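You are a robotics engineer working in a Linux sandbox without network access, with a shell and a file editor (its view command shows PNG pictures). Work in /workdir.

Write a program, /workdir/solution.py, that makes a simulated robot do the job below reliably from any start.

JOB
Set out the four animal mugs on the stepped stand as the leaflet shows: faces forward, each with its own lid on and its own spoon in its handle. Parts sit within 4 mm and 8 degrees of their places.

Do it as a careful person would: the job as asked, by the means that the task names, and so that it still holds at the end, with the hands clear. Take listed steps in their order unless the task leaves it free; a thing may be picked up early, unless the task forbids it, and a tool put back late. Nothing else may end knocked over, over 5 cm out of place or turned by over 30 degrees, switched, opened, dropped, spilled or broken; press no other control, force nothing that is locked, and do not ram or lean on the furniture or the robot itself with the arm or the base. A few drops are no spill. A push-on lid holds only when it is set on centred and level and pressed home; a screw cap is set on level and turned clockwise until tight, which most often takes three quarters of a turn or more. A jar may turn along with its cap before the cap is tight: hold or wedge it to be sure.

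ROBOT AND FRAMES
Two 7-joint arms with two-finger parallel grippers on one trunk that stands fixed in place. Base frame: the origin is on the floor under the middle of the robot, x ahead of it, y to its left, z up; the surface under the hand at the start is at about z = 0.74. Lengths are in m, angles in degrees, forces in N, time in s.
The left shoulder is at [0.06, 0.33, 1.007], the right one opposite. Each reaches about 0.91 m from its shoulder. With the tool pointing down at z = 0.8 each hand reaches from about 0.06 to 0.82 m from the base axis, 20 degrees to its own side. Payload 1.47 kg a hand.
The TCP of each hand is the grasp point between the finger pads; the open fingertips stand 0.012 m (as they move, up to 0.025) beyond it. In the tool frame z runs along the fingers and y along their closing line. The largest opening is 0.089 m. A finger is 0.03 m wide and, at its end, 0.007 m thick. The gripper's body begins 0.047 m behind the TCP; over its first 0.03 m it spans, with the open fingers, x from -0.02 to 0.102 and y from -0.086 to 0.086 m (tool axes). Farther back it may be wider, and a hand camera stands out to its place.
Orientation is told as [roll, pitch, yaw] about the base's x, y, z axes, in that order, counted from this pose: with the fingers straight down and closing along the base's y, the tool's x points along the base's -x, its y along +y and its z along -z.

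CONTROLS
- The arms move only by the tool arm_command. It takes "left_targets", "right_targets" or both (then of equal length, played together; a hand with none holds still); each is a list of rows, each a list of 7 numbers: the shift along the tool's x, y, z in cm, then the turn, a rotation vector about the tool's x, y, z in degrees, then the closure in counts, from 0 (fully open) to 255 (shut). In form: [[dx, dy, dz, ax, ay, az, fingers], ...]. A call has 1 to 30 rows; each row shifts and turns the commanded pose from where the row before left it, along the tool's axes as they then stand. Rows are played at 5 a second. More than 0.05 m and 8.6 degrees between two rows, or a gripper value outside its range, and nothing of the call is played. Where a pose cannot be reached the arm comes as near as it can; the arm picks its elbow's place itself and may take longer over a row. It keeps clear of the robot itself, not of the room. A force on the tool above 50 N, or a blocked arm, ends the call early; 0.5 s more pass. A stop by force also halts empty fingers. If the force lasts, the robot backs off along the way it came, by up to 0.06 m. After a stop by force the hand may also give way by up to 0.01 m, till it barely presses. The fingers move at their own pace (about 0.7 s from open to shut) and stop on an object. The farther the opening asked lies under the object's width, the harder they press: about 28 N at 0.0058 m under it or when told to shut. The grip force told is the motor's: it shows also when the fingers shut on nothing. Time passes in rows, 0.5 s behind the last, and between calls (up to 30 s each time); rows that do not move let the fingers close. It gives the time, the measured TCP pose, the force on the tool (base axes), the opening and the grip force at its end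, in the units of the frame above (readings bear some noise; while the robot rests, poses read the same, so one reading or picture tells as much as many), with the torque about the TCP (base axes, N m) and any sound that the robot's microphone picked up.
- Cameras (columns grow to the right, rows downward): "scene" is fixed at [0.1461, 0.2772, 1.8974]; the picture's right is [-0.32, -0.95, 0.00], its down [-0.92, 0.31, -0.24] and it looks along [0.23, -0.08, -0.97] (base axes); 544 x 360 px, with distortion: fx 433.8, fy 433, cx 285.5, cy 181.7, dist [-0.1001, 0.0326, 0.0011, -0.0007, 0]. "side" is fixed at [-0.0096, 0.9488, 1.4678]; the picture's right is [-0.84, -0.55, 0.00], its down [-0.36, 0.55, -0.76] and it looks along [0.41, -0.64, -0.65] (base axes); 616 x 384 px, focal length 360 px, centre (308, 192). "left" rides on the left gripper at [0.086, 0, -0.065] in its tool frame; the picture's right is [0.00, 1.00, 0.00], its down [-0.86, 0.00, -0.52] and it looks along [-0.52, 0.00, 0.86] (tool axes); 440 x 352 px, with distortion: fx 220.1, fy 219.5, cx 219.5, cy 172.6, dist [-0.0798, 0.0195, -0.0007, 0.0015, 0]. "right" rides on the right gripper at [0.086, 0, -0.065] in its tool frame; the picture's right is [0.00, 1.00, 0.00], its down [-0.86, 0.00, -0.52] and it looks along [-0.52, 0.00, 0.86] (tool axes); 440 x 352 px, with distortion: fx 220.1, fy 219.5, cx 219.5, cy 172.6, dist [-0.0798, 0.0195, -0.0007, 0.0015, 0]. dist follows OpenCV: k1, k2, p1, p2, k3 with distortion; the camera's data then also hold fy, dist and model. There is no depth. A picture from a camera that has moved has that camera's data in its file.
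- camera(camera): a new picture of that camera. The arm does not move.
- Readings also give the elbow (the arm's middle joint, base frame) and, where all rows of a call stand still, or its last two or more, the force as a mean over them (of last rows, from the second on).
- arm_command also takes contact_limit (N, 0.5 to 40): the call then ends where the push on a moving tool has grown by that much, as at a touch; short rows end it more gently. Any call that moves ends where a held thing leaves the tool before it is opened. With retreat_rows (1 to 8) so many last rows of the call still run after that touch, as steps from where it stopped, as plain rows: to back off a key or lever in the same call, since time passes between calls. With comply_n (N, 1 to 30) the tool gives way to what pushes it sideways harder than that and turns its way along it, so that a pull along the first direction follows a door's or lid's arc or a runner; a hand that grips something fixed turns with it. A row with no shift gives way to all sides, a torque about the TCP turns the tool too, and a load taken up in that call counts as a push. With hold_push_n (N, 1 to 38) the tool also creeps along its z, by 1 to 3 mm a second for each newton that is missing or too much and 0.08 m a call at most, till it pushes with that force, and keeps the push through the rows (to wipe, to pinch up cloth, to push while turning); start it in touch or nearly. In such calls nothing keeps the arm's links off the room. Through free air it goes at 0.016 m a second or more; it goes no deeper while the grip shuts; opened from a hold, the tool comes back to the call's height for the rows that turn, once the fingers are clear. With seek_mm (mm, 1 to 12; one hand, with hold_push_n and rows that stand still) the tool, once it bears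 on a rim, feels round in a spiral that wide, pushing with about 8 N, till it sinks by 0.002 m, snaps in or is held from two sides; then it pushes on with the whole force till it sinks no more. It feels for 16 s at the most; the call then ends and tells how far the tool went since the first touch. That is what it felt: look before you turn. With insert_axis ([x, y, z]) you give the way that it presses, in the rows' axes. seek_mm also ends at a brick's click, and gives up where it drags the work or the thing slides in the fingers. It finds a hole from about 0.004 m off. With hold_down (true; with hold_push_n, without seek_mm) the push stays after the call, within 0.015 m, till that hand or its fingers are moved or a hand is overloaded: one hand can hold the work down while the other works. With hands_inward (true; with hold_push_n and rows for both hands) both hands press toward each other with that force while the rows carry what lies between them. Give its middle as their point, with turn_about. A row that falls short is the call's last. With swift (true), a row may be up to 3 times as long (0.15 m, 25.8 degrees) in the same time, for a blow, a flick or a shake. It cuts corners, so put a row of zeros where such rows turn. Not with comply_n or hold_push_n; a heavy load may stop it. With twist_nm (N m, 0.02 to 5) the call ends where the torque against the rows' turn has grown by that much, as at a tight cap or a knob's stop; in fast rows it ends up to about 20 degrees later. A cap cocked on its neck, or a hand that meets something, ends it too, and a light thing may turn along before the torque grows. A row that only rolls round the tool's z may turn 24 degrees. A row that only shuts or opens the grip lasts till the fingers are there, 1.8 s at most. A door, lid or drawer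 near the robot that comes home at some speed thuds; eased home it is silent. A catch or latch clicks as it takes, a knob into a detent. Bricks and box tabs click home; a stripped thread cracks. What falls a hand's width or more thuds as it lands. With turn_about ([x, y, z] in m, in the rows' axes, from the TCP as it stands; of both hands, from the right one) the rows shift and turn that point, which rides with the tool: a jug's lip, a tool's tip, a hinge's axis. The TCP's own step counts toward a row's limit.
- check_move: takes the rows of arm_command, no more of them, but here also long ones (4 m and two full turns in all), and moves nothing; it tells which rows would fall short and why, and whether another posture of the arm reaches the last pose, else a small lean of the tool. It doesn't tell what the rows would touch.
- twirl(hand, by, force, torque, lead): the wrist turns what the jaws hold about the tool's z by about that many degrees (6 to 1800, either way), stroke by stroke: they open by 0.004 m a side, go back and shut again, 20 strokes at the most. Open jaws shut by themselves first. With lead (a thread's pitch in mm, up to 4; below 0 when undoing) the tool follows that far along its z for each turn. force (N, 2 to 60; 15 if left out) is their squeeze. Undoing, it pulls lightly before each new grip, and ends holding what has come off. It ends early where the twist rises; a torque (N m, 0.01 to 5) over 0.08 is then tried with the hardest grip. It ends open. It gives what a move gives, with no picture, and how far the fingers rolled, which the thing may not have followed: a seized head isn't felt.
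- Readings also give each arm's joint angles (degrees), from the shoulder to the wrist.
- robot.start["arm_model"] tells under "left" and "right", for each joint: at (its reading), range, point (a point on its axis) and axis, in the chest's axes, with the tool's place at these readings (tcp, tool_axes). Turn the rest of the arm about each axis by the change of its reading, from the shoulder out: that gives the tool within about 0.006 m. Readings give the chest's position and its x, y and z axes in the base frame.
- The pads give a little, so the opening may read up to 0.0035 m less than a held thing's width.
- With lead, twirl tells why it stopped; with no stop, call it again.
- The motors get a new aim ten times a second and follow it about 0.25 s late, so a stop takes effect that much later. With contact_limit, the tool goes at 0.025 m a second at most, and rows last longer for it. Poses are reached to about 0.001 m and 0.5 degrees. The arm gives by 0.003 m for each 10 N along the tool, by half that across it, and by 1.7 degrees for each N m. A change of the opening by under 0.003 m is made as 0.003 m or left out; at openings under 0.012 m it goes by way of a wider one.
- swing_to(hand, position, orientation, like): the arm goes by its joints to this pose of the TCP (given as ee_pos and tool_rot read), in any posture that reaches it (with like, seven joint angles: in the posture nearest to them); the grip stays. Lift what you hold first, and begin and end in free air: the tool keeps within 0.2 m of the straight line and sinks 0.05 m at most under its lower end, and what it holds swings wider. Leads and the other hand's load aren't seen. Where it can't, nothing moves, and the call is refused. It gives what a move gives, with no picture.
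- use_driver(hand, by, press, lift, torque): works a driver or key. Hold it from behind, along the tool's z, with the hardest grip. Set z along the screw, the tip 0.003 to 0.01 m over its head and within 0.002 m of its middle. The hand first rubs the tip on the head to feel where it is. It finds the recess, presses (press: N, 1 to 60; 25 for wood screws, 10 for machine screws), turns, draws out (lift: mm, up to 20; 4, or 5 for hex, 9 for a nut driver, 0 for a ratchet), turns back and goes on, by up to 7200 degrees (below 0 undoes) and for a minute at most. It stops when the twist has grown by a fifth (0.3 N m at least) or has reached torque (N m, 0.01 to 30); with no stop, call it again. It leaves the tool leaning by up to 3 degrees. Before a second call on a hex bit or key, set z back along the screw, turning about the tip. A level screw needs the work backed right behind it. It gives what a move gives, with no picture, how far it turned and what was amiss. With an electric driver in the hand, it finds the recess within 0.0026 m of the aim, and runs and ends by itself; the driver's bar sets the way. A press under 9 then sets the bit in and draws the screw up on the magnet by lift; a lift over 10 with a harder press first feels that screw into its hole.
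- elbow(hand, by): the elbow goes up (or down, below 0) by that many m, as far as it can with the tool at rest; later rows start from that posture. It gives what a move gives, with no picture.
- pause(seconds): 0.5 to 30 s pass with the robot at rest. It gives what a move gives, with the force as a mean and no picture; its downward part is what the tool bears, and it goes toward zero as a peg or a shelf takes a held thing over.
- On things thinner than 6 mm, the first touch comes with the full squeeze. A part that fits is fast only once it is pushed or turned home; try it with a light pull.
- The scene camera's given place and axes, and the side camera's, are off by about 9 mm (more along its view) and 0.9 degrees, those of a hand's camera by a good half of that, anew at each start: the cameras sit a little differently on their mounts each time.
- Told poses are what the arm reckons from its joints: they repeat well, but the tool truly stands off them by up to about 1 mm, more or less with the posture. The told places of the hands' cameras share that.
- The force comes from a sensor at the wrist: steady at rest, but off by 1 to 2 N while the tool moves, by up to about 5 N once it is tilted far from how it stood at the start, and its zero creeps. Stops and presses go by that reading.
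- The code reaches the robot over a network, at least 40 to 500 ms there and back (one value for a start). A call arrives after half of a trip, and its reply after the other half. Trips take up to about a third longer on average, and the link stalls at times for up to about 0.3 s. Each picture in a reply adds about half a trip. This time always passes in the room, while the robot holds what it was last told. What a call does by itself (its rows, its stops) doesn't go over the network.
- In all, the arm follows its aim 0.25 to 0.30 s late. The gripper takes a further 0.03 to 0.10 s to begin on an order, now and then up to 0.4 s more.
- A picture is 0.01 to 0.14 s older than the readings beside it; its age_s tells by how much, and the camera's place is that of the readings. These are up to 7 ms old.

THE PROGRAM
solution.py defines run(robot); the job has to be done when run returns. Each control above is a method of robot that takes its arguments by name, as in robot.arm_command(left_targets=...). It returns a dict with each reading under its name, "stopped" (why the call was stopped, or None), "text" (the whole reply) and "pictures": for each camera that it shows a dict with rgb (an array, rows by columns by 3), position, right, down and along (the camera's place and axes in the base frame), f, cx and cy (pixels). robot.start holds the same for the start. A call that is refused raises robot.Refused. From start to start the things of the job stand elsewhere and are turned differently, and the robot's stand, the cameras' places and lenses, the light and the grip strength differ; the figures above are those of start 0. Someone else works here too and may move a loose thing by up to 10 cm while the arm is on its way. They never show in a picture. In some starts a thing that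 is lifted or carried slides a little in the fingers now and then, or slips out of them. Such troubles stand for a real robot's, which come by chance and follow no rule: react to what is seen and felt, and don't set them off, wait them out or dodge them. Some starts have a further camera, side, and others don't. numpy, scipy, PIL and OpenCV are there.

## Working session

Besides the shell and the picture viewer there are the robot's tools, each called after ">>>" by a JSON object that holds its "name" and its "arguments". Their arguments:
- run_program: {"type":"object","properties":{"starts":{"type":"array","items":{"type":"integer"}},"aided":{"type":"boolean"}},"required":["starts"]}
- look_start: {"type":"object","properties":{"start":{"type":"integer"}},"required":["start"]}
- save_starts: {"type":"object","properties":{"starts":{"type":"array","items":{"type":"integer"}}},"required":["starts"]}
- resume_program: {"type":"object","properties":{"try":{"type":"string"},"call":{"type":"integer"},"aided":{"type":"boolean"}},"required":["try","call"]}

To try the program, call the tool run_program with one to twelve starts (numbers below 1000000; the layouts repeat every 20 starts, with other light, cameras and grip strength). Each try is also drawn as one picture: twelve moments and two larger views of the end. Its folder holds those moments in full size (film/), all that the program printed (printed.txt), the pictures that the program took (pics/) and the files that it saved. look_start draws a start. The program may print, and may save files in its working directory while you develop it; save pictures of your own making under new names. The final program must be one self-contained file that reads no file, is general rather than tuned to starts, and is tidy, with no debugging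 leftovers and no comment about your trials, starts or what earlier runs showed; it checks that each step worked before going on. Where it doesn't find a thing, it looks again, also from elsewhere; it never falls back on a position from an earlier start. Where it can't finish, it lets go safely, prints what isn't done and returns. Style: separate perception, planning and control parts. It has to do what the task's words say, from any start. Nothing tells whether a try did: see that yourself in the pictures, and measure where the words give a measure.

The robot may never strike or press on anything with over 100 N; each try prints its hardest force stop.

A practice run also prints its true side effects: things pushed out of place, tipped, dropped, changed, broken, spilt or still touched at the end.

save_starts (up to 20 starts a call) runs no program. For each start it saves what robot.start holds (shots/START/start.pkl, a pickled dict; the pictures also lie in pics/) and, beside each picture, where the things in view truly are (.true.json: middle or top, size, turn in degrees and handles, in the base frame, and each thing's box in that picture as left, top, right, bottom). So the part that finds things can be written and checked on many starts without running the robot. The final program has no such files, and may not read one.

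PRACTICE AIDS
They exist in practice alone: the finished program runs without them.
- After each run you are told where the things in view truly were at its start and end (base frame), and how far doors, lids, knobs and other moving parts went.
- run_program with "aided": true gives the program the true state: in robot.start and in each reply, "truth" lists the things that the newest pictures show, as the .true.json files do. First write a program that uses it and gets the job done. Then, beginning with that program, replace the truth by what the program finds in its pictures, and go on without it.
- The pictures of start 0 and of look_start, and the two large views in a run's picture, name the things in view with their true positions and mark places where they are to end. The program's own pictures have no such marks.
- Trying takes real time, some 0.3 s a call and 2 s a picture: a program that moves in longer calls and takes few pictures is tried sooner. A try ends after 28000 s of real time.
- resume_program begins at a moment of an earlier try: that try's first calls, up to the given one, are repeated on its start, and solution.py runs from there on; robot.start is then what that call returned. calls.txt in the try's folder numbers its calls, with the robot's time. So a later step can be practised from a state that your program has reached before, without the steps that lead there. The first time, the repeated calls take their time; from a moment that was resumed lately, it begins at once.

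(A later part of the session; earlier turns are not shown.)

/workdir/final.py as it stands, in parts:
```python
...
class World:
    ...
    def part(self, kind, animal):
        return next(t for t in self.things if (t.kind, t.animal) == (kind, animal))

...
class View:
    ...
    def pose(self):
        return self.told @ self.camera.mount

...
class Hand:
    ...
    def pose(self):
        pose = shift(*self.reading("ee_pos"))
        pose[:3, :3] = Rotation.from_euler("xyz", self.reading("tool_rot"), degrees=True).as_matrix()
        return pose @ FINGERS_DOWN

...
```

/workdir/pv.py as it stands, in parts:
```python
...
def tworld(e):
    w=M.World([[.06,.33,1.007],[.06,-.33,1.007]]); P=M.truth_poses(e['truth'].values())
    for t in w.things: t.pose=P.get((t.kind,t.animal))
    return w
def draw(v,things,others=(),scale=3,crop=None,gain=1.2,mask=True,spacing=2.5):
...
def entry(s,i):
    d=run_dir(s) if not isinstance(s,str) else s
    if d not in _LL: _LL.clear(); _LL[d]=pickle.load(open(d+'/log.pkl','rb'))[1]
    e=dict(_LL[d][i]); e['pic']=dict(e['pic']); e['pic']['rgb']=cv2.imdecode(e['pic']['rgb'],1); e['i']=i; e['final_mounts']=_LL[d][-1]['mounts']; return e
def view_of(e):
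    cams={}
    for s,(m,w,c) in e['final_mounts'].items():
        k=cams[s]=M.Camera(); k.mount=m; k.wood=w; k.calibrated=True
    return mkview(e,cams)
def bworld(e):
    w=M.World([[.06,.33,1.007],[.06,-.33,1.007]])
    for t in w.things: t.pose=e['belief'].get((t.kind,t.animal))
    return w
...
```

```bash
cd /workdir && awk '/n70[0-9] /,0' runs/040_start413/dev.txt | sed 's/  */ /g' | cut -c1-170 | grep -v review | head -120
```

```text
 n701 p151 shows frog mug ok m0.38 g0.84 err[ 0.5 1.2 -0. 0.5]
 n701 p151 shows frog spoon ok m0.49 g0.94 err[-0.1 1.1 -0. -0.5]
 n701 p151 measure stand ok m0.77 d[-0.5 0.1 0. ] err[ 0.3 1.3 -0. -0.2]
 n701 p151 nudge frog mug d[-0.3 0.1 0.1] misfit0.17 err[ 0.2 1.3 -0. 0.6]
 n701 p151 placed frog spoon togoal[-0. 0. 0. -0.]
 n704 p152 measure block ok m0.43 d[-0.1 -0.8 -0.3] err[-1.7 1. -0. -0.2]
 n704 p152 shows bunny spoon ok m0.28 g0.94 err[-1.7 0.7 -0. -0.2]
bunny spoon left grasp[ 0. 0. 180.] cost0.8 t 1132.5
 n719 p155 held bunny spoon m0.39 d[ 0. -0.8 -5. -0.4 -0. 0. ] togoal[ 0.1 -0.2 73.1 -0.3 0. -0.2] err[-0.9 -0.2 -6.9 0.8]
 n719 p155 measure stand ok m0.70 d[ 0.1 -0.6 0. ] err[ 0.4 0.7 -0. -0.2]
 n719 p155 base bunny mug d[-0.1 -0.6 0. ] err[-0.3 1.1 -0. -0.1]
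 n723 p156 held bunny spoon m0.02 d[ 0. 0. 0. -0. 0. 0.] togoal[ 1. -0.2 -7.8 -0.3 0. 0.3] err[-0.1 0.2 -6.8 0.3]
 n726 p157 held bunny spoon m0.38 d[ 0. -0.8 -0.3 -0.4 -0. -0. ] togoal[ 1.3 0.1 72.7 -0.7 -0. 0.3] err[-0.9 -1. -7.4 0.3]
 n726 p157 measure stand ok m0.71 d[-0.2 -0.5 0. ] err[ 0.2 0.2 -0. -0.2]
 n726 p157 base bunny mug d[ 0.3 -0.6 0. ] err[-0. 0.5 -0. -0.1]
 n730 p158 held bunny spoon m0.35 d[ 0. -0.2 0.9 -0.2 -0. -0. ] togoal[-2.9 -0.4 37.3 -0.4 -0.4 -0.2] err[-0.1 -0.8 -6.7 0.8]
 n733 p159 held bunny spoon m0.41 d[ 0. 0.4 -1.5 0. -0. -0. ] togoal[ 1. 1. 72. -0.9 -0.2 0.3] err[-0.1 -0.6 -8. 0.3]
 n733 p159 measure stand ok m0.71 d[0.5 0.2 0. ] err[ 0.6 0.4 -0. -0.2]
 n733 p159 base bunny mug d[-1. 0.8 0. ] err[-0.1 0.2 -0. -0.1]
 n737 p160 held bunny spoon m0.04 d[ 0. 0. 0. -0. 0. -0.] togoal[ 3.3 0.7 -8.7 -0.2 -0.1 -0.2] err[-0.6 0.4 -7.7 0.8]
 n740 p161 held bunny spoon m0.38 d[ 0. 0.1 -2.9 0.1 -0. -0. ] togoal[ 1. -0.7 68.5 -0.7 -0.2 -0.2] err[ 0.1 0.2 -11.5 0.8]
 n740 p161 measure stand ok m0.71 d[-0.4 -0.2 0. ] err[ 0.3 0.2 -0. -0.2]
 n740 p161 base bunny mug d[2.8 0.7 0. ] err[-0.2 1.5 -0. -1.1]
 n744 p162 held bunny spoon m0.39 d[ 0. -0.8 -0.4 -0.4 -0. 0. ] togoal[-5.7 -0. 36.3 -0.5 -0.1 0.3] err[ -0.9 0.1 -11.7 0.3]
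 n747 p163 held bunny spoon m0.39 d[ 0. 0.9 -1.7 0.4 -0. 0. ] togoal[-2.2 -0.9 66.6 -0.7 -0.1 -0.2] err[ -0.3 -0.2 -13.4 0.8]
 n747 p163 measure stand ok m0.71 d[-0.1 0.1 0. ] err[ 0.2 0.2 -0. -0.2]
 n747 p163 base bunny mug d[0.1 0.1 0. ] err[-0.1 1.6 -0. -1.1]
 n751 p164 held bunny spoon m0.40 d[ 0. 1.1 -3.2 0.4 -0. -0. ] togoal[ 5.3 1.2 31.4 0.4 0. 0.3] err[ -0.7 0.6 -16.6 0.3]
 n760 p165 held bunny spoon m0.19 d[ 0. -1.6 -1.9 -0.4 -0. -0. ] togoal[ 112.2 -351.4 3.7 1. -1. -102.1] err[ -1.9 0.7 -18.3 -0.1]
 n760 p165 measure block ok m0.57 d[ 0.2 -0.8 0. ] err[-1.5 0.2 -0. -0.2]
 n763 p166 held bunny spoon m0.29 d[ 0. 0.8 -1.7 0.3 -0. 0. ] togoal[ 114. -352.1 -90. 1.2 -1.7 -102.1] err[ -1.7 1.1 -20.1 -0.1]
 n766 p167 held bunny spoon m0.18 d[ 0. -0.1 -2.4 0.1 -0. -0. ] togoal[ 113.9 -351.6 -2. 1.2 -1.4 -102.1] err[ -1. 1.1 -25. 0.9]
 n766 p167 measure block ok m0.57 d[-0.1 0.3 0. ] err[-1.6 0.5 -0. -0.2]
 n770 p168 held bunny spoon m0.35 d[ 0. 0.6 -4.1 0.3 -0. 0. ] togoal[ 114.2 -349.1 -75.5 1.4 -1.6 -102.1] err[ -1.6 0.9 -29.6 0.9]
 SETBACK move n773 p168: the bunny spoon does not go into its seat
 n777 p169 measure block ok m0.43 d[-0.8 -0.1 0.2] err[-1.4 0.5 -0. -0.1]
 n777 p169 shows bunny spoon ok m0.28 g0.80 err[-3.3 -0.6 -0. -9.1]
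bunny spoon left grasp[ 0. 0. 180.] cost1.3 t 1243.4
 n792 p172 held bunny spoon m0.38 d[-0. -1.7 1.7 -0.7 0. -0. ] togoal[-0.2 -1.5 79.7 -0.6 0. -0.1] err[-2.1 -0.5 -1.3 0.8]
 n792 p172 measure stand ok m0.72 d[0.2 0.1 0. ] err[ 0.3 0.3 -0. -0.2]
 n792 p172 base bunny mug d[0.1 0.1 0. ] err[ 0. 1.7 -0. -1.1]
 n796 p173 held bunny spoon m0.08 d[ 0. 0. 0. -0. 0. 0.] togoal[ 0.8 -0.4 -1.8 -0.2 -0.2 -0. ] err[-1.2 -0.7 -0.8 0.9]
 n804 p175 shows bunny mug ok m0.31 g0.85 err[-0.9 2.1 -0. -2.1]
 n804 p175 shows bunny spoon ok m0.25 g0.94 err[ 0.1 -0.6 -0. -0.1]
 n804 p175 measure stand ok m0.75 d[-0.4 0.2 0. ] err[-0.1 0.5 -0. -0.2]
 n804 p175 nudge bunny mug d[0.7 0.2 0.3] misfit1.11 err[-0.3 2.3 -0. -1.8]
 n804 p175 placed bunny spoon togoal[-0. 0. 0. 0.]
 n807 p176 measure block ok m0.43 d[-0.4 -0.8 0.4] err[-1.9 0.7 -0. 0.4]
 n807 p176 shows koala spoon ok m0.46 g0.93 err[-2.5 0. -0. 0.4]
koala spoon left grasp[ 0. -6. 0.] cost1.2 t 1286.0
 n823 p179 held koala spoon m0.43 d[ 0. -0.6 2.7 -0.3 -0. -0. ] togoal[-0.2 -0.1 80.9 -0.3 0.1 0.1] err[-1. 0.7 2.8 -0.1]
 n823 p179 measure stand ok m0.83 d[ 1.1 0.8 -0. ] err[ 1. 1.3 -0. -0.2]
 n823 p179 base koala mug d[ 1.5 0.7 -0. ] err[ 1.3 1.2 -0. -0.2]
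 n827 p180 held koala spoon m0.11 d[-0. 0. 0. -0. -0. 0.] togoal[ 1.3 -0.3 2.2 0.1 -0.2 0.2] err[-0.2 0.9 3.2 -0.1]
 n835 p182 shows koala mug ok m0.40 g0.58 err[-0.7 1.1 -0. 0.8]
 n835 p182 shows koala spoon ok m0.41 g0.97 err[-0.3 2.2 -0. 0.8]
 n835 p182 measure stand ok m0.80 d[-0.4 -0. -0. ] err[ 0.6 1.2 -0. -0.2]
 n835 p182 nudge koala mug d[ 0.7 -0. -0.6] misfit0.52 err[-0. 1.1 -0. 0.2]
 n835 p182 placed koala spoon togoal[ 0. -0. 0. 0.]
 n838 p183 measure block ok m0.47 d[ 0.3 -0.8 0.4] err[-1.6 1. -0. -0.2]
 n838 p183 shows fox spoon ok m0.59 g0.79 err[-1.7 -1.5 -0. -0.2]
fox spoon left grasp[ 0. -12. 0.] cost1.6 t 1335.7
 n854 p186 held fox spoon m0.55 d[ 0. -0.2 2. 0.5 -0. -0. ] togoal[-0. -0.4 79.5 0.4 0.1 0.1] err[-0.3 0.8 1.5 0.1]
 n854 p186 measure stand ok m0.80 d[-0.2 -0.5 0. ] err[ 0.4 0.8 -0. -0.2]
 n854 p186 base fox mug d[ 0.1 -0.5 0. ] err[ 0.3 0.9 -0. -0. ]
 n858 p187 held fox spoon m0.26 d[ 0. 0.2 0.3 -0. -0. 0. ] togoal[ 0.5 -0.3 1.7 0.2 -0.2 0.1] err[0. 0.6 1.7 0.1]
 n866 p189 BELIES bunny mug FAIL m0.16 err[ 0.3 2.5 -0. -1.8]
 SETBACK move n866 p189: the bunny mug is not where it was
 n873 p191 shows bunny mug ok m0.48 g0.80 err[ 0.3 2.5 -0. -1.8]
 n873 p191 find_missing(2) still missing: []
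 n873 p191 FIND_AGAIN bunny mug d[ 0. 0. -0. 0. 0. -0.] err[ 0.3 2.5 -0. -1.8]
 n876 p192 shows bunny mug ok m0.31 g0.85 err[ 0.3 2.5 -0. -1.8]
 n876 p192 shows bunny spoon ok m0.26 g0.93 err[ 1.3 0.1 -0. 0.2]
bunny spoon right grasp[ 0. -6. 0.] cost1.8 t 1394.0
 n894 p195 held bunny spoon m0.44 d[-0. -0.9 -1. -0.5 -0. 0. ] togoal[ 117.8 -300.4 3.3 -0.3 0.2 -101.3] err[ 1.2 0.4 -0.7 -0.1]
 n894 p195 measure block ok m0.45 d[ 0.4 -1.1 -0. ] err[-1.4 0.9 -0. 0.8]
 n898 p196 held bunny spoon m0.42 d[-0. -0.1 -0.1 -0. 0. 0. ] togoal[ 117.6 -301.4 -48.2 0.2 0.3 -101.9] err[ 1.5 0.1 -1.2 0.4]
 n901 p197 held bunny spoon m0.43 d[-0. -0.3 -0.2 -0.1 0. 0. ] togoal[ 118.1 -301. 3.1 -0.5 0.3 -101.3] err[ 1.7 -0. -0.9 -0.1]
 n901 p197 measure block ok m0.44 d[-0.1 0.1 -0. ] err[-1.5 1. -0. 0.8]
 n905 p198 held bunny spoon m0.39 d[-0. 0.3 0.6 0.2 0. -0. ] togoal[ 117.2 -304. -74.8 0. 0.3 -101.4] err[ 1.1 -0.1 -0.8 -0.2]
 n912 p199 measure block ok m0.41 d[ 0.1 -0.8 -0.4] err[-1.3 0.3 -0. 0.3]
 n912 p199 shows bunny spoon ok m0.33 g0.93 err[-0.8 0.4 -0. 0.3]
 n912 p199 placed bunny spoon togoal[ 117.2 -301.4 -74. -101.9]
bunny lid left grasp[ 0. 0. 180.] cost1.0 t 1452.2
 n920 p200 measure stand ok m0.73 d[-0.2 -0.7 -0. ] err[ 0.2 0.1 -0. -0.2]
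 n920 p200 measure bunny lid ok m0.40 d[ 1.8 -2.5 0. ] err[ 0.5 0. -0. -2.3]
 n923 p201 measure stand ok m0.72 d[ 0.4 0.1 -0. ] err[ 0.6 0.2 -0. -0.2]
 n923 p201 measure bunny lid ok m0.48 d[0.1 0.3 0. ] err[ 0.7 0.3 -0. -2.3]
 n930 p202 held bunny lid m0.56 d[ 1.6 -0.3 -1.9 0.2 -0.7 6.2] togoal[153.2 212.9 -83.9 0.1 -0.5 1. ] err[1.1 0.7 1.1 0.2]
 n934 p203 held bunny lid m0.68 d[-1.2 0.1 -0.7 -0. 0.2 -0.1] togoal[ 150.6 214.8 -127.1 0.1 -0.2 -5.1] err[ 0.3 1.5 -0.1 0.1]
 n941 p204 measure bunny lid ok m0.56 d[-0.2 0.6 -0.9] err[ 0.1 2. -0. -0.8]
 n944 p205 measure bunny lid ok m0.59 d[ 0.4 -0.6 1.1] err[0.5 1.4 0. 0.3]
 n944 p205 placed bunny lid togoal[ 150.8 214.7 -127. -4.9]
bunny mug left grasp[ 0. 0. 180.] cost0.9 t 1501.0
 n947 p206 measure stand ok m0.73 d[-0.2 -0.1 -0. ] err[ 0.4 0.1 -0. -0.2]
 n947 p206 measure bunny mug ok m0.64 d[-0.6 -1.9 1.2] err[-0.2 -0.3 -0. 0.4]
 n950 p207 measure stand ok m0.71 d[ 0.3 0.4 -0. ] err[ 0.7 0.5 -0. -0.2]
 n950 p207 measure bunny mug ok m0.63 d[0.5 0.4 0. ] err[ 0.3 0.1 -0. 0.5]
 n955 p208 held bunny mug m0.59 d[-0.5 -1.1 -0.4 -0.2 0. 0. ] togoal[-0.3 -1.2 29.7 -0.2 0. 0.2] err[ 0.2 -0.3 -0.3 -0. ]
 n955 p208 measure stand ok m0.70 d[-0.2 -0.4 -0. ] err[ 0.4 0.1 -0. -0.2]
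 n959 p209 held bunny mug m0.65 d[ 0.2 0.2 -0.1 -0. -0. -0.1] togoal[ 0. -0.2 0.3 -0.1 0.1 -0.3] err[0.2 0. 0.3 0.4]
 n963 p210 measure stand ok m0.73 d[-0. -0. -0.] err[ 0.4 0.1 -0. -0.2]
 n963 p210 measure bunny mug ok m0.63 d[-0.1 -0.2 -0. ] err[ 0.1 -0.1 -0. 0.4]
 n963 p210 placed bunny mug togoal[-0.1 -0.4 0. -0.3]
bunny lid left grasp[ 0. 0. 180.] cost0.5 t 1525.5
 n967 p211 measure bunny lid ok m0.63 d[ 0.2 -0. -0. ] err[0.7 1.4 0. 0.3]
 n970 p212 measure bunny lid ok m0.65 d[-0.1 -0.3 -0. ] err[0.6 1.1 0. 0.3]
 n977 p213 held bunny lid m0.56 d[ 1.2 0.9 -0.1 -0.1 0.6 -0.6] togoal[ 1.7 0.8 45.3 -0.2 0.7 -0.7] err[ 1.3 0.5 0.3 -0.3]
 n977 p213 measure stand ok m0.71 d[ 0. 0.2 -0. ] err[ 0.4 0.3 -0. -0.2]
 n977 p213 measure bunny mug ok m0.59 d[ 0.1 0.2 -0. ] err[ 0.2 0.1 -0. 0.4]
 n981 p214 held bunny lid m0.54 d[-1.9 0. -0.1 -0. 0.1 -0.1] togoal[-1.5 0.1 0.2 -0.1 0.1 0.2] err[ 0.3 0.8 0.2 -0.4]
 n988 p215 measure stand ok m0.78 d[-0.6 0.6 0. ] err[-0.2 1. -0. -0.2]
 n988 p215 measure bunny lid ok m0.43 d[0. 0.4 0.3] err[-0.6 1.3 -0. -0.1]
 n988 p215 placed bunny lid togoal[-0.8 -0.2 -0. 0.5]
 n991 p216 measure block ok m0.49 d[-0.9 0.5 0. ] err[-2.2 0.7 -0. 0.4]
 n991 p216 shows bunny spoon ok m0.35 g0.94 err[-1.7 0.8 -0. 0.4]
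bunny spoon right grasp[ 0. -6. 0.] cost2.3 t 1561.6
 n1009 p219 held bunny spoon m0.53 d[ 0. -0.8 3.5 -0.3 -0. 0. ] togoal[-0.6 -0.5 81.6 -0.3 0.1 0.1] err[-2.6 0.4 3.6 0.5]
 n1009 p219 measure stand ok m0.75 d[ 0.5 -0.3 -0. ] err[ 0.3 0.6 -0. -0.2]
 n1009 p219 base bunny mug d[ 0.6 -0.4 -0. ] err[ 0.2 0.3 -0. 0.4]
```

```bash
cd /workdir && sed -n 1,428p src/b_perception.py
```

```text
# =============================================================================
# Perception
# =============================================================================

def ramp(values, low, high):
    return np.clip((values - low) / (high - low), 0, 1)


def sample(image, pixels):
    """The image's values at an array of rows of pixel positions; zero outside it."""
    return cv2.remap(image, pixels.astype(np.float32), None, cv2.INTER_LINEAR)


class Camera:
    """What a hand camera's pictures share: how it sits on its mount, and its colour cast."""

    def __init__(self):
        self.mount = np.eye(4)
        self.calibrated = False
        self.wood = None  # the table's chroma


class View:
    """A picture without lens distortion, with maps of its tints and edges."""
    BORDER = 16

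    def __init__(self, camera, picture, tool, opening):
        self.camera = camera
        self.told = shift(*picture["position"])
        axes = np.array([picture["right"], picture["down"], picture["along"]]).T
        self.told[:3, :3] = Rotation.from_matrix(axes).as_matrix()
        self.focal = picture["f"]
        self.centre = np.array([picture["cx"], picture["cy"]]) + self.BORDER
        lens = [[picture["f"], 0, picture["cx"]], [0, picture.get("fy", picture["f"]), picture["cy"]], [0, 0, 1]]
        self.lens = np.array([[self.focal, 0, self.centre[0]], [0, self.focal, self.centre[1]], [0, 0, 1]])
        rows, columns = picture["rgb"].shape[:2]
        u, v = cv2.initUndistortRectifyMap(np.array(lens), np.array(picture.get("dist", np.zeros(5))), None, self.lens,
                                           (columns + 2 * self.BORDER, rows + 2 * self.BORDER), cv2.CV_32FC1)
        self.rgb = cv2.remap(picture["rgb"].astype(np.float32), u, v, cv2.INTER_CUBIC,
                             borderMode=cv2.BORDER_REPLICATE).clip(0, 255)
        framed = (u > 2) & (u < columns - 3) & (v > 2) & (v < 0.915 * rows)
        self.free = (framed & ~self.fingers(tool, opening)).astype(np.float32)
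        self.legible = self.free * ramp(self.rgb.max(2), 254, 244).clip(0.03, 1)  # clipped colours mislead
        self.tints = self.find_tints()
        self.grain = self.find_grain()

    @property
    def pose(self):
        return self.told @ self.camera.mount

    def pixels(self, seen):
        """Where points given in the camera's frame show."""
        return self.centre + self.focal * seen[..., :2] / np.maximum(seen[..., 2:], 1e-3)

    def project(self, points):
        return self.pixels(carry(inverse(self.pose), points))

    def level(self, height):
        """The homography from x and y on a level plane to the picture."""
        return self.lens @ (inverse(self.pose) @ shift(z=height))[:3, [0, 1, 3]]

    def cover(self, clouds, margin=0):
        """Mask of the picture within the hulls of clouds of points in the camera's frame."""
        mask = np.zeros(self.rgb.shape[:2], np.uint8)
        for seen in clouds:
            if (seen[:, 2] > 0.005).any():
                hull = cv2.convexHull(self.pixels(seen).clip(-4000, 4000).round().astype(np.int32))
                cv2.fillConvexPoly(mask, hull, 1)
        return cv2.dilate(mask, cv2.getStructuringElement(cv2.MORPH_ELLIPSE, (2 * margin + 1,) * 2)) > 0

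    def silhouette(self, things, margin=0):
        return self.cover([carry(inverse(self.pose) @ thing.pose, piece.points)
                           for thing in things for piece in shape_of(thing.kind, thing.animal).pieces], margin)

    def fingers(self, tool, opening):
        to_camera = inverse(self.pose) @ tool
        links = [finger_points(opening, side, outline) for side in (-1, 1)
                 for outline in (FINGER_OUTLINE[:8], FINGER_OUTLINE[6:])]
        return self.cover([carry(to_camera, link) for link in links], 4 if self.camera.calibrated else 18)

    def find_tints(self):
        """How much each pixel looks like each glaze, pale or wooden, judged against the table's colour."""
        logs = np.log(cv2.GaussianBlur(self.rgb, (0, 0), 0.8) + 4)
        chroma = logs[..., :2] - logs[..., 1:]
        if self.camera.wood is None:
            on_table = self.project(grid(np.arange(0.25, 0.7, 0.01), np.arange(-0.3, 0.75, 0.01), [TABLE]))[None]
            found = sample(chroma, on_table)[sample(self.legible, on_table) > 0.9]
            found = found[found.sum(1) > np.percentile(found.sum(1), 40)]
            found = found[::1 + len(found) // 600]
            alike = np.linalg.norm(found[:, None] - found, axis=2) < 0.05
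            self.camera.wood = found[alike[np.argmax(alike.sum(1))]].mean(0)
        chroma -= self.camera.wood - (0.24, 0.32)  # now zero for white
        warm, red = chroma @ np.float32([0.6, 0.8]), chroma @ np.float32([0.8, -0.6])
        lit = ramp(self.rgb.max(2), 18, 36)
        pale = ramp(warm, 0.30, 0.16) * ramp(np.abs(red), 0.16, 0.08) * lit
        return {"frog": ramp(-red, 0.12, 0.3) * lit, "fox": ramp(warm, 0.53, 0.68) * ramp(red, -0.1, 0) * lit,
                "bunny": ramp(red, 0.08, 0.17) * ramp(warm, 0.5, 0.38) * lit,
                "koala": pale * ramp(warm, 0.14, 0.02), "pale": pale,
                "wood": ramp(np.abs(warm - 0.4), 0.22, 0.14) * ramp(np.abs(red), 0.14, 0.08) * lit}

    def find_grain(self):
        """The direction of the edges as a double-angle vector, whose length tells how clear they are."""
        smooth = cv2.GaussianBlur(self.rgb, (0, 0), 0.8)
        scale = 8 * (cv2.GaussianBlur(smooth, (0, 0), 2) + 20)
        du, dv = cv2.Sobel(smooth, -1, 1, 0) / scale, cv2.Sobel(smooth, -1, 0, 1) / scale
        tensor = cv2.GaussianBlur(np.dstack([(du * du).sum(2), (dv * dv).sum(2), (du * dv).sum(2)]), (0, 0), 0.9)
        uu, vv, uv = np.moveaxis(tensor, 2, 0)
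        return np.dstack([uu - vv, 2 * uv]) * (self.free / (uu + vv + 0.06 ** 2))[..., None]

    def edges(self, pixels, normals, reach):
        """How far along each normal the nearest clear edge lies, and how clear it is."""
        steps = np.arange(-reach - 3, reach + 3.1, 0.5)
        profile = sample(self.rgb, pixels[:, None] + steps[:, None] * normals[:, None])
        slope = 2 * gaussian_filter1d(profile, 1.4, axis=1, order=1) / (profile.mean(1, keepdims=True) + 20)
        slope, steps = np.linalg.norm(slope, axis=2)[:, 4:-4], steps[4:-4]
        left, middle, right = slope[:, :-2], slope[:, 1:-1], slope[:, 2:]
        peaks = middle * ((middle >= left) & (middle > right))
        best = np.arange(len(pixels)), np.argmax(peaks * np.exp(-(steps[1:-1] / reach) ** 2), axis=1)
        bend = np.minimum(left - 2 * middle + right, -1e-9)[best]
        return steps[1:-1][best[1]] + (0.25 * (left - right)[best] / bend).clip(-0.5, 0.5), peaks[best]


# --- Models of the things, and their outlines in a view ----------------------

class Piece:
    """A convex piece of a thing's shape."""

    def __init__(self, *clouds):
        self.points = np.vstack(clouds)
        self.planes = np.unique(ConvexHull(self.points).equations.round(5), axis=0)
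        self.centre = (self.points.min(0) + self.points.max(0)) / 2
        self.radius = np.linalg.norm(self.points - self.centre, axis=1).max()

    def hides(self, points, eye, slack):
        """Which points lie behind or in this piece, made smaller by `slack`, as seen from the eye."""
        hidden = np.linalg.norm(np.cross(unit(points - eye), self.centre - eye), axis=1) < self.radius - slack
        if hidden.any():
            start = points[hidden] @ self.planes[:, :3].T + self.planes[:, 3] + slack
            end = self.planes[:, :3] @ eye + self.planes[:, 3] + slack
            crossing = start / np.where(start == end, 1e-12, start - end)
            enters = np.where(start > 0, np.where(end > 0, np.inf, crossing), 0).max(1)
            hidden[hidden] = enters < np.where(end > 0, crossing, 1).min(1, where=start <= 0, initial=1)
        return hidden


@dataclass
class Shape:
    pieces: list
    creases: list = field(default_factory=list)  # closed loops that show as edges inside the silhouette
    up: np.ndarray = field(default_factory=lambda: UP)  # the side from which the creases show


def lathe(*levels, x=0.0):
    """A round piece from pairs of height and radius."""
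    return Piece(*[circle(x, 0, z, r, 48 if r > 0.02 else 20) for z, r in levels])


def loft(levels, side=1):
    """A piece from level ellipses, in millimetres: height, middle's x, half width and half depth."""
    return Piece(*[(circle(0, 0, 0, 1, 16) * (a, b, 1) + (side * x, 0, z)) / 1000 for z, x, a, b in levels])


def box(x, y, z, frame=np.eye(4)):
    return Piece(carry(frame, grid(x, y, z)))


def rectangle(x, y, z):
    return grid(x, y, [z])[[0, 1, 3, 2]]


EARS = {
    "bunny": [(14, 27.7, 5.1, 2.3), (22.3, 29.1, 6.2, 3.5), (28.2, 29.7, 6.8, 3.7), (37.5, 31.2, 4, 2.2),
              (43.6, 32.4, 2, 1.1)],
    "frog": [(12.8, 27.9, 6.9, 3.1), (19.6, 28.2, 9.3, 5), (24.8, 28.6, 6.6, 3.6), (28.8, 29.5, 3.6, 2)],
    "fox": [(12.8, 27, 11.1, 5.3), (24.6, 28.6, 7.4, 3.6), (35.1, 31.3, 1, 0.4)],
    "koala": [(13.2, 28.3, 8.1, 4), (21.5, 28.8, 11.2, 6.1), (28.7, 29, 8.7, 4.2), (33.9, 30.2, 4.8, 2.7)],
}
SPOON_BOWL = [(72, 0, 3.3, 2), (81, 0, 9, 3.8), (90, 0, 11.7, 3.8), (101, 0, 9.3, 3), (109.3, 0, 3.2, 1)]


@functools.lru_cache(maxsize=None)
def shape_of(kind, animal):
    if kind == "mug":
        return Shape([lathe((0, 0.032), (0.010, 0.036), (0.03, 0.0378), (MUG_HEIGHT, MUG_RADIUS)),
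                      lathe((0.0105, TUBE_RADIUS), (TUBE_TOP, TUBE_RADIUS), x=TUBE_X)],
                     [circle(0, 0, MUG_HEIGHT, MUG_RADIUS, 48), circle(0, 0, MUG_HEIGHT, MUG_BORE, 48),
                      circle(TUBE_X, 0, TUBE_TOP, TUBE_RADIUS, 20), circle(TUBE_X, 0, 0.0658, TUBE_BORE, 20)])
    if kind == "body":
        return Shape(shape_of("mug", animal).pieces[:1])
    if kind == "handle":
        return Shape(shape_of("mug", animal).pieces[1:], shape_of("mug", animal).creases[2:])
    if kind == "mouth":
        return Shape([lathe((TUBE_TOP - 0.002, TUBE_RADIUS), (TUBE_TOP, TUBE_RADIUS), x=TUBE_X)],
                     shape_of("mug", animal).creases[3:])
    if kind == "filled handle":
        handle, spoon = shape_of("handle", animal), shape_of("spoon", animal)
        return Shape(handle.pieces + [Piece(piece.points + (TUBE_X, 0, SPOON_SEAT)) for piece in spoon.pieces],
                     handle.creases)
    if kind == "lid":
        return Shape([lathe((LID_EDGE - 0.0005, LID_RADIUS), (LID_EDGE, LID_RADIUS), (0.018, 0.012)),
                      lathe((0.016, 0.008), (0.0337, 0.0088), (KNOB_TOP - 0.001, 0.004)),
                      loft(EARS[animal], 1), loft(EARS[animal], -1)])
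    if kind == "spoon":
        return Shape([lathe((0, 0.0032), (0.075, 0.0033)), loft(SPOON_BOWL)])
    if kind == "earless lid":  # with the underside too
        return Shape([lathe((0, PLUG_RADIUS), (PLUG_HEIGHT, PLUG_RADIUS)), shape_of("lid", animal).pieces[1],
                      lathe((PLUG_HEIGHT, LID_RADIUS), (LID_EDGE, LID_RADIUS), (0.018, 0.012))])
    if kind == "askew lid":
        return Shape(shape_of("earless lid", animal).pieces + shape_of("lid", animal).pieces[2:])
    if kind == "upturned lid":  # its ears may lie at any side
        return Shape([Piece(carry(LID_LAID, piece.points)) for piece in shape_of("earless lid", animal).pieces])
    if kind == "ring":
        return Shape([lathe((0, RING_RADII[1]), (0.004, RING_RADII[1]))])
    if kind in FALLEN:
        sort, laid = FALLEN[kind]
        return Shape([Piece(carry(laid, piece.points)) for piece in shape_of(sort, animal).pieces],
                     [carry(laid, loop) for loop in shape_of(sort, animal).creases], laid[:3, 2])
    if kind == "stand":
        (x, y), (low, high) = STAND_HALF, STEP_EDGES
        return Shape([box((-x, x), (-y, 0.01), (0, low)), box((-x, x), (RISER, y), (0, high))],
                     [rectangle((-x, x), (-y, y), low), rectangle((-x, x), (RISER, y), high)]
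                     + [circle(u, v, z + 0.0003, r, 48) for u, v, z in RINGS.values() for r in RING_RADII])
    if kind == "block":
        return Shape([box((-0.1045, 0.1045), (-0.0275, 0.0275), (0, SOCKET_FLOOR))]
                     + [lathe((0.007, 0.012), (SOCKET_TOP, 0.012), x=x) for x in SOCKETS],
                     [circle(x, 0, SOCKET_TOP, r, 20) for x in SOCKETS for r in (0.005, 0.012)])
    if kind == "leaflet":
        width, height = LEAFLET_SIZE
        return Shape([box((-width / 2, width / 2), (0, 0.002), (0, height), turn(x=-LEAFLET_LEAN))])
    if kind == "carton":
        width, depth, height = CARTON_SIZE
        return Shape([box((-width / 2, width / 2), (0, depth), (0, height))])
    return Shape([])


def hidden_by(things, points, eye, slack):
    """Which of the points the things hide from the eye."""
    hidden = np.zeros(len(points), bool)
    for thing in things:
        pieces = shape_of(thing.kind, thing.animal).pieces
        if thing.animal and not (
                np.linalg.norm(np.cross(unit(points - eye), thing.pose[:3, 3] - eye), axis=1) < 0.12).any():
            continue
        to_thing = inverse(thing.pose)
        local, local_eye = carry(to_thing, points), carry(to_thing, eye)
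        for piece in pieces:
            hidden |= piece.hides(local, local_eye, slack)
    return hidden


def outline(view, thing, others=(), spacing=2.5):
    """Points (in the thing's frame) on the edges that it shows in a view, and their normals in the picture."""
    shape, to_camera = shape_of(thing.kind, thing.animal), inverse(view.pose) @ thing.pose
    loops = list(shape.creases)
    for piece in shape.pieces:
        pixels = view.pixels(carry(to_camera, piece.points)).astype(np.float32)
        loops.append(piece.points[cv2.convexHull(pixels, returnPoints=False)[:, 0]])
    starts, ends = np.vstack(loops), np.vstack([np.roll(loop, -1, 0) for loop in loops])
    seen = carry(to_camera, np.stack([starts, ends]))
    ways = np.diff(view.pixels(seen), axis=0)[0] * (seen[..., 2].min(0) > 0.03)[:, None]
    travelled = np.r_[0, np.cumsum(np.linalg.norm(ways, axis=1))]
    spacing *= 1 if thing.animal else 2
    at = np.interp(np.arange(spacing / 2, travelled[-1], spacing), travelled, np.arange(len(travelled)))
    index = at.astype(int)
    points = starts[index] + (at - index)[:, None] * (ends - starts)[index]
    normals = unit(ways[index]) @ [[0, -1], [1, 0]]
    good = np.zeros(len(points), bool)
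    if len(points):
        good = sample(view.free, view.pixels(carry(to_camera, points))[None])[0] > 0.99
    if good.any():
        creased = index[good, None] < sum(map(len, shape.creases))
        placed, eye = carry(thing.pose, points[good] + 0.0025 * shape.up * creased), view.pose[:3, 3]
        good[good] = ~(hidden_by([thing], placed, eye, 0.0003)
                       | hidden_by([t for t in others if t is not thing], placed, eye, -0.0005))
    return points[good], normals[good]


# --- Fitting models to edges -------------------------------------------------

def edge_scores(views, thing, others, offsets):
    """How well the pictures' edges run along the thing's outline, for each shift of the thing."""
    total, count = np.zeros(len(offsets)), 0
    for view in views:
        points, normals = outline(view, thing, others)
        if len(points):
            grain = sample(view.grain, view.project(carry(thing.pose, points) + offsets[:, None]))
            total += (grain * np.c_[normals[:, 0] ** 2 - normals[:, 1] ** 2, 2 * normals.prod(1)]).sum((1, 2))
            count += len(points)
    return total / (count + 20)


def spread(span, step):
    return np.arange(-round(span / step), round(span / step) + 1) * step


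def align(views, thing, others, offsets, turns, doubt=np.inf):
    """Shifts the thing by one of the offsets, and turns it by so many degrees, to where it matches best.

    A shift as long as the doubt, and a wide turn where the turns lie around the believed one, have to match better.
    """
    toll = 0.002 if min(turns) < 0 else 0
    start, found = thing.pose, []
    for angle in turns:
        thing.pose = start @ turn(z=angle * DEG)
        scores = edge_scores(views, thing, others, offsets) - 0.035 * np.linalg.norm(offsets, axis=1) / doubt
        found.append((scores.max() - toll * abs(angle), shift(*offsets[scores.argmax()]) @ thing.pose))
    thing.pose = max(found, key=lambda pair: pair[0])[1]


# How far a pose may be off, as shifts along and turns about the thing's own axes.
STANDING = np.array([0.01, 0.01, 1e-5, 1e-5, 1e-5, 20 * DEG])
LOOSE = np.array([0.01, 0.01, 0.01, 20 * DEG, 20 * DEG, 10 * DEG])
PROPPED = np.array([0.003, 0.003, 0.002, 3 * DEG, 3 * DEG, 5 * DEG])
UNTURNED = np.array([0.002, 0.002, 1e-5, 1e-5, 1e-5, 1e-5])
NUDGED = np.array([0.002, 0.0003, 1e-5, 1e-5, 1e-5, 3 * DEG])
HELD = np.array([0.002, 0.002, 0.004, 1.5 * DEG, 1.5 * DEG, 5 * DEG])
HELD_EDGE_ON = np.array([1e-5, 0.001, 0.003, 1 * DEG, 1e-5, 1e-5])
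MOUNT_PLAY = np.array([0.005, 0.005, 0.005, 0.6 * DEG, 0.6 * DEG, 0.6 * DEG])


def fit(views, doubts, others=(), cameras=(), reaches=(2.5, 2, 1.5, 1.5), pivot=np.zeros(3)):
    """Refines the poses of things, and the mounts of the given cameras, on the edges in the views.

    `doubts` tells for each thing how far its pose may be off, as a shift and a turn about the pivot.
    """
    unknowns = list(doubts) + list(cameras)
    anchors = [thing.pose @ shift(*pivot) for thing in doubts] + [camera.mount for camera in cameras]
    stiffness = np.concatenate(list(doubts.values()) + [MOUNT_PLAY] * len(cameras)) ** -2.0
    state = np.zeros((len(unknowns), 6))
    for reach in reaches:
        matches = []
        for view, thing in itertools.product(views, doubts):
            points, normals = outline(view, thing, others)
            if len(points) > 5:
                pixels = view.project(carry(thing.pose, points))
                offsets, strengths = view.edges(pixels, normals, reach)
                matches.append((view, thing, points, normals, (pixels * normals).sum(1) + offsets,
                                ramp(strengths, 0.02, 0.15)))
        for _ in range(5):
            normal, pull = np.diag(stiffness), -stiffness * state.ravel()
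            for view, thing, points, normals, targets, weights in matches:
                to_camera = inverse(view.pose) @ thing.pose
                seen = carry(to_camera, points)
                errors = (view.pixels(seen) * normals).sum(1) - targets
                slopes = np.c_[normals, -(normals * seen[:, :2]).sum(1) / seen[:, 2]] * view.focal / seen[:, 2:]
                own = slopes @ to_camera[:3, :3]
                rates = np.zeros((len(points), len(unknowns), 6))
                rates[:, unknowns.index(thing)] = np.c_[own, np.cross(points - pivot, own)]
                if view.camera in cameras:
                    rates[:, unknowns.index(view.camera)] = -np.c_[slopes, np.cross(seen, slopes)]
                rates = rates.reshape(len(points), -1)
                weighted = rates.T * weights / (1 + (errors / (0.35 * reach)) ** 2)
                normal += weighted @ rates
                pull -= weighted @ errors
            state += np.linalg.solve(normal, pull).reshape(-1, 6)
            for unknown, anchor, step in zip(unknowns, anchors, state):
                if unknown in cameras:
                    unknown.mount = anchor @ nudge(step)
                else:
                    unknown.pose = anchor @ nudge(step) @ shift(*-pivot)


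# --- Finding things by their tints -------------------------------------------

def disc(x, y, z, radius):
    return np.vstack([circle(x, y, z, radius * share, count) for share, count in ((0.35, 5), (0.7, 10), (1, 15))])


def strip(x, y, z):
    """Points on a level patch over the given spans."""
    return grid(*(np.linspace(low, high, 1 + int((high - low) / 0.008)) for low, high in (x, y)), [z])


def tint_of(kind, animal):
    """The tint that a part is known by; a thin grey spoon takes on much of the wood's colour."""
    return "pale" if animal == "koala" and kind.endswith("spoon") else animal


def template_of(kind, animal):
    """What a thing looks like: level groups of points, each with a tint and its weight for or against."""
    if kind == "mug":
        return [(animal, 0.5, circle(0, 0, MUG_HEIGHT, 0.035, 32)), (animal, 0.3, circle(0, 0, 0.04, 0.037, 32)),
                (animal, 0.4, circle(TUBE_X, 0, TUBE_TOP, 0.006, 8)), ("pale", 0.4, disc(0, 0, MUG_HEIGHT, 0.024)),
                (animal, -0.4, disc(0, 0, MUG_HEIGHT, 0.024)), (animal, -0.6, circle(0, 0, 0.06, 0.058, 32)[3:-2])]
    if kind in ("face-up mug", "face-down mug"):
        x, _, z = carry(FALLEN[kind][1], np.array([TUBE_X, 0, 0]))
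        return [(animal, 0.9, strip((-0.033, 0.033), (-0.033, 0.024), MUG_RADIUS)),
                (animal, 0.4, strip((x, x), (-0.02, 0.028), z)),
                (animal, -0.3, strip((1.4 * x, 1.4 * x), (-0.03, 0.03), z)),
                (animal, -0.5, strip((-0.9 * x, -0.9 * x), (-0.03, 0.03), MUG_RADIUS)),
                (animal, -0.5, grid(np.arange(-0.03, 0.031, 0.01), (-0.06, 0.06), [MUG_RADIUS]))]
    if kind == "lid":
        return [(animal, 1.0, disc(0, 0, 0.013, 0.033)), (animal, -1.0, circle(0, 0, LID_EDGE, 0.048, 32))]
    tint = tint_of(kind, animal)
    if kind == "lying spoon":
        return [(tint, 0.7, strip((0, 0), (-0.05, 0.02), 0.004)), (tint, 0.6, disc(0, 0.036, 0.004, 0.009)),
                (tint, -0.9, grid((-0.014, 0.014), np.arange(-0.05, 0.02, 0.008), [0.004])),
                (tint, -0.6, circle(0, 0.036, 0.004, 0.026, 16))]
    if kind == "spoon":
        return ([(tint, 0.2, np.array([[0, 0, z]])) for z in (0.045, 0.06, 0.075, 0.087, 0.1)]
                + [(tint, -0.4, circle(0, 0, z, 0.022, 12)) for z in (0.06, 0.087)])
    if kind == "stand":
        (x, y), (low, high) = STAND_HALF, STEP_EDGES
        around = strip((-x - 0.02, x + 0.02), (-y - 0.02, y + 0.02), 0.04)
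        return ([(animal, 0.3, circle(*RINGS[animal], 0.039, 32)) for animal in ANIMALS if animal != "koala"]
                + [("pale", 0.5, strip((-x, x), (0, y), high)), ("pale", 0.5, strip((-x, x), (-y, 0), low)),
                   ("pale", -1.0, around[(np.abs(around[:, :2]) > (x + 0.008, y + 0.008)).any(1)])])
    if kind == "leaflet":
        half, slope = LEAFLET_SIZE[0] / 2, np.tan(LEAFLET_LEAN)
        return ([("pale", 0.25, strip((-half, half), (slope * z,) * 2, z)) for z in (0.006, 0.04, 0.1, 0.16)]
                + [("pale", -0.8, strip((-half, half), (-0.025, -0.008), 0))]
                + [("pale", -0.4, strip(span, (0, 0.02), 0.015))
                   for span in ((-half - 0.03, -half - 0.008), (half + 0.008, half + 0.03))])
    label = 0.1  # the carton's label
    return ([("pale", 0.34, strip((-label, label), (0, 0), z)) for z in (0.02, 0.04, 0.06)]
            + [("pale", -0.7, strip((-label, label), (0.01, 0.05), CARTON_SIZE[2])),
               ("pale", -0.5, strip((-label, label), (-0.03, -0.01), 0))]
            + [("pale", -0.3, strip((x, x + 0.016), (0, 0), 0.04)) for x in (-0.13, 0.114)])


class Chart:
    """A plan of the table, or of the part around a spot, on which the views' tints are laid level by level."""
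    CELL = 0.004
    REACH = (0.1, -0.6), (1.1, 1.0)  # the corners of the area in front of the robot

    def __init__(self, views, around=None, masked=()):
```

```bash
cd /workdir && export OMP_NUM_THREADS=1 OPENBLAS_NUM_THREADS=1 && cat > t_x.py <<'E'
from pv import *
ims=[]
for i in (153,154,155,161,172,219):
    e=entry('runs/040_start413',i); v=view_of(e); w=bworld(e); tw=tworld(e)
    sp=tw.part('spoon','bunny')
    im=draw(v,[sp],scale=4,crop=(sp.pose[:3,3]+[0,0,.05],64),mask=False)
    ims.append(im)
cv2.imwrite('v/x.png',np.vstack([np.hstack(ims[:3]),np.hstack(ims[3:])]))
E
python t_x.py; grep -n -A8 "bunny spoon right grasp\[ 0. -6.  0.\] cost2.3\|n1009" runs/040_start413/dev.txt | tail -22 | cut -c1-200
```

```text
394:bunny spoon right grasp[ 0. -6.  0.] cost2.3 t 1561.6
395:  n1009 p219 held bunny spoon m0.53 d[ 0.  -0.8  3.5 -0.3 -0.   0. ] togoal[-0.6 -0.5 81.6 -0.3  0.1  0.1] err[-2.6  0.4  3.6  0.5]
396:  n1009 p219 measure stand ok m0.75 d[ 0.5 -0.3 -0. ] err[ 0.3  0.6 -0.  -0.2]
397:  n1009 p219 base bunny mug d[ 0.6 -0.4 -0. ] err[ 0.2  0.3 -0.   0.4]
398-  n1013 p220 held bunny spoon m0.15 d[ 0.   0.4  2.   0.1 -0.   0. ] togoal[ 1.4  0.2  2.4  0.1 -0.1 -0. ] err[-2.2  0.4  2.4  0.4]
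399-  n1022 p222 shows bunny mug ok m0.33 g0.84 err[-2.8  0.5 -0.   0.4]
400-  n1022 p222 shows bunny spoon ok m0.25 g0.80 err[-3.4  1.3 -0.   0.4]
401-  n1022 p222 measure stand ok m0.75 d[-0.3 -0.1  0. ] err[ 0.   0.6 -0.  -0.2]
402-  n1022 p222 nudge bunny mug d[ 2.4 -0.1 -0.3] misfit0.76 err[-0.4  0.5 -0.   0.1]
403-  n1022 p222 placed bunny spoon togoal[-0.  0.  0. -0.]
404-  n1032 p224 shows frog lid ok m0.42 g0.97 err[ 0.6  0.8 -0.  -0.1] review
405-  n1032 p224 shows frog mug ok m0.27 g0.83 err[-0.1  0.5 -0.   0.6] review
```

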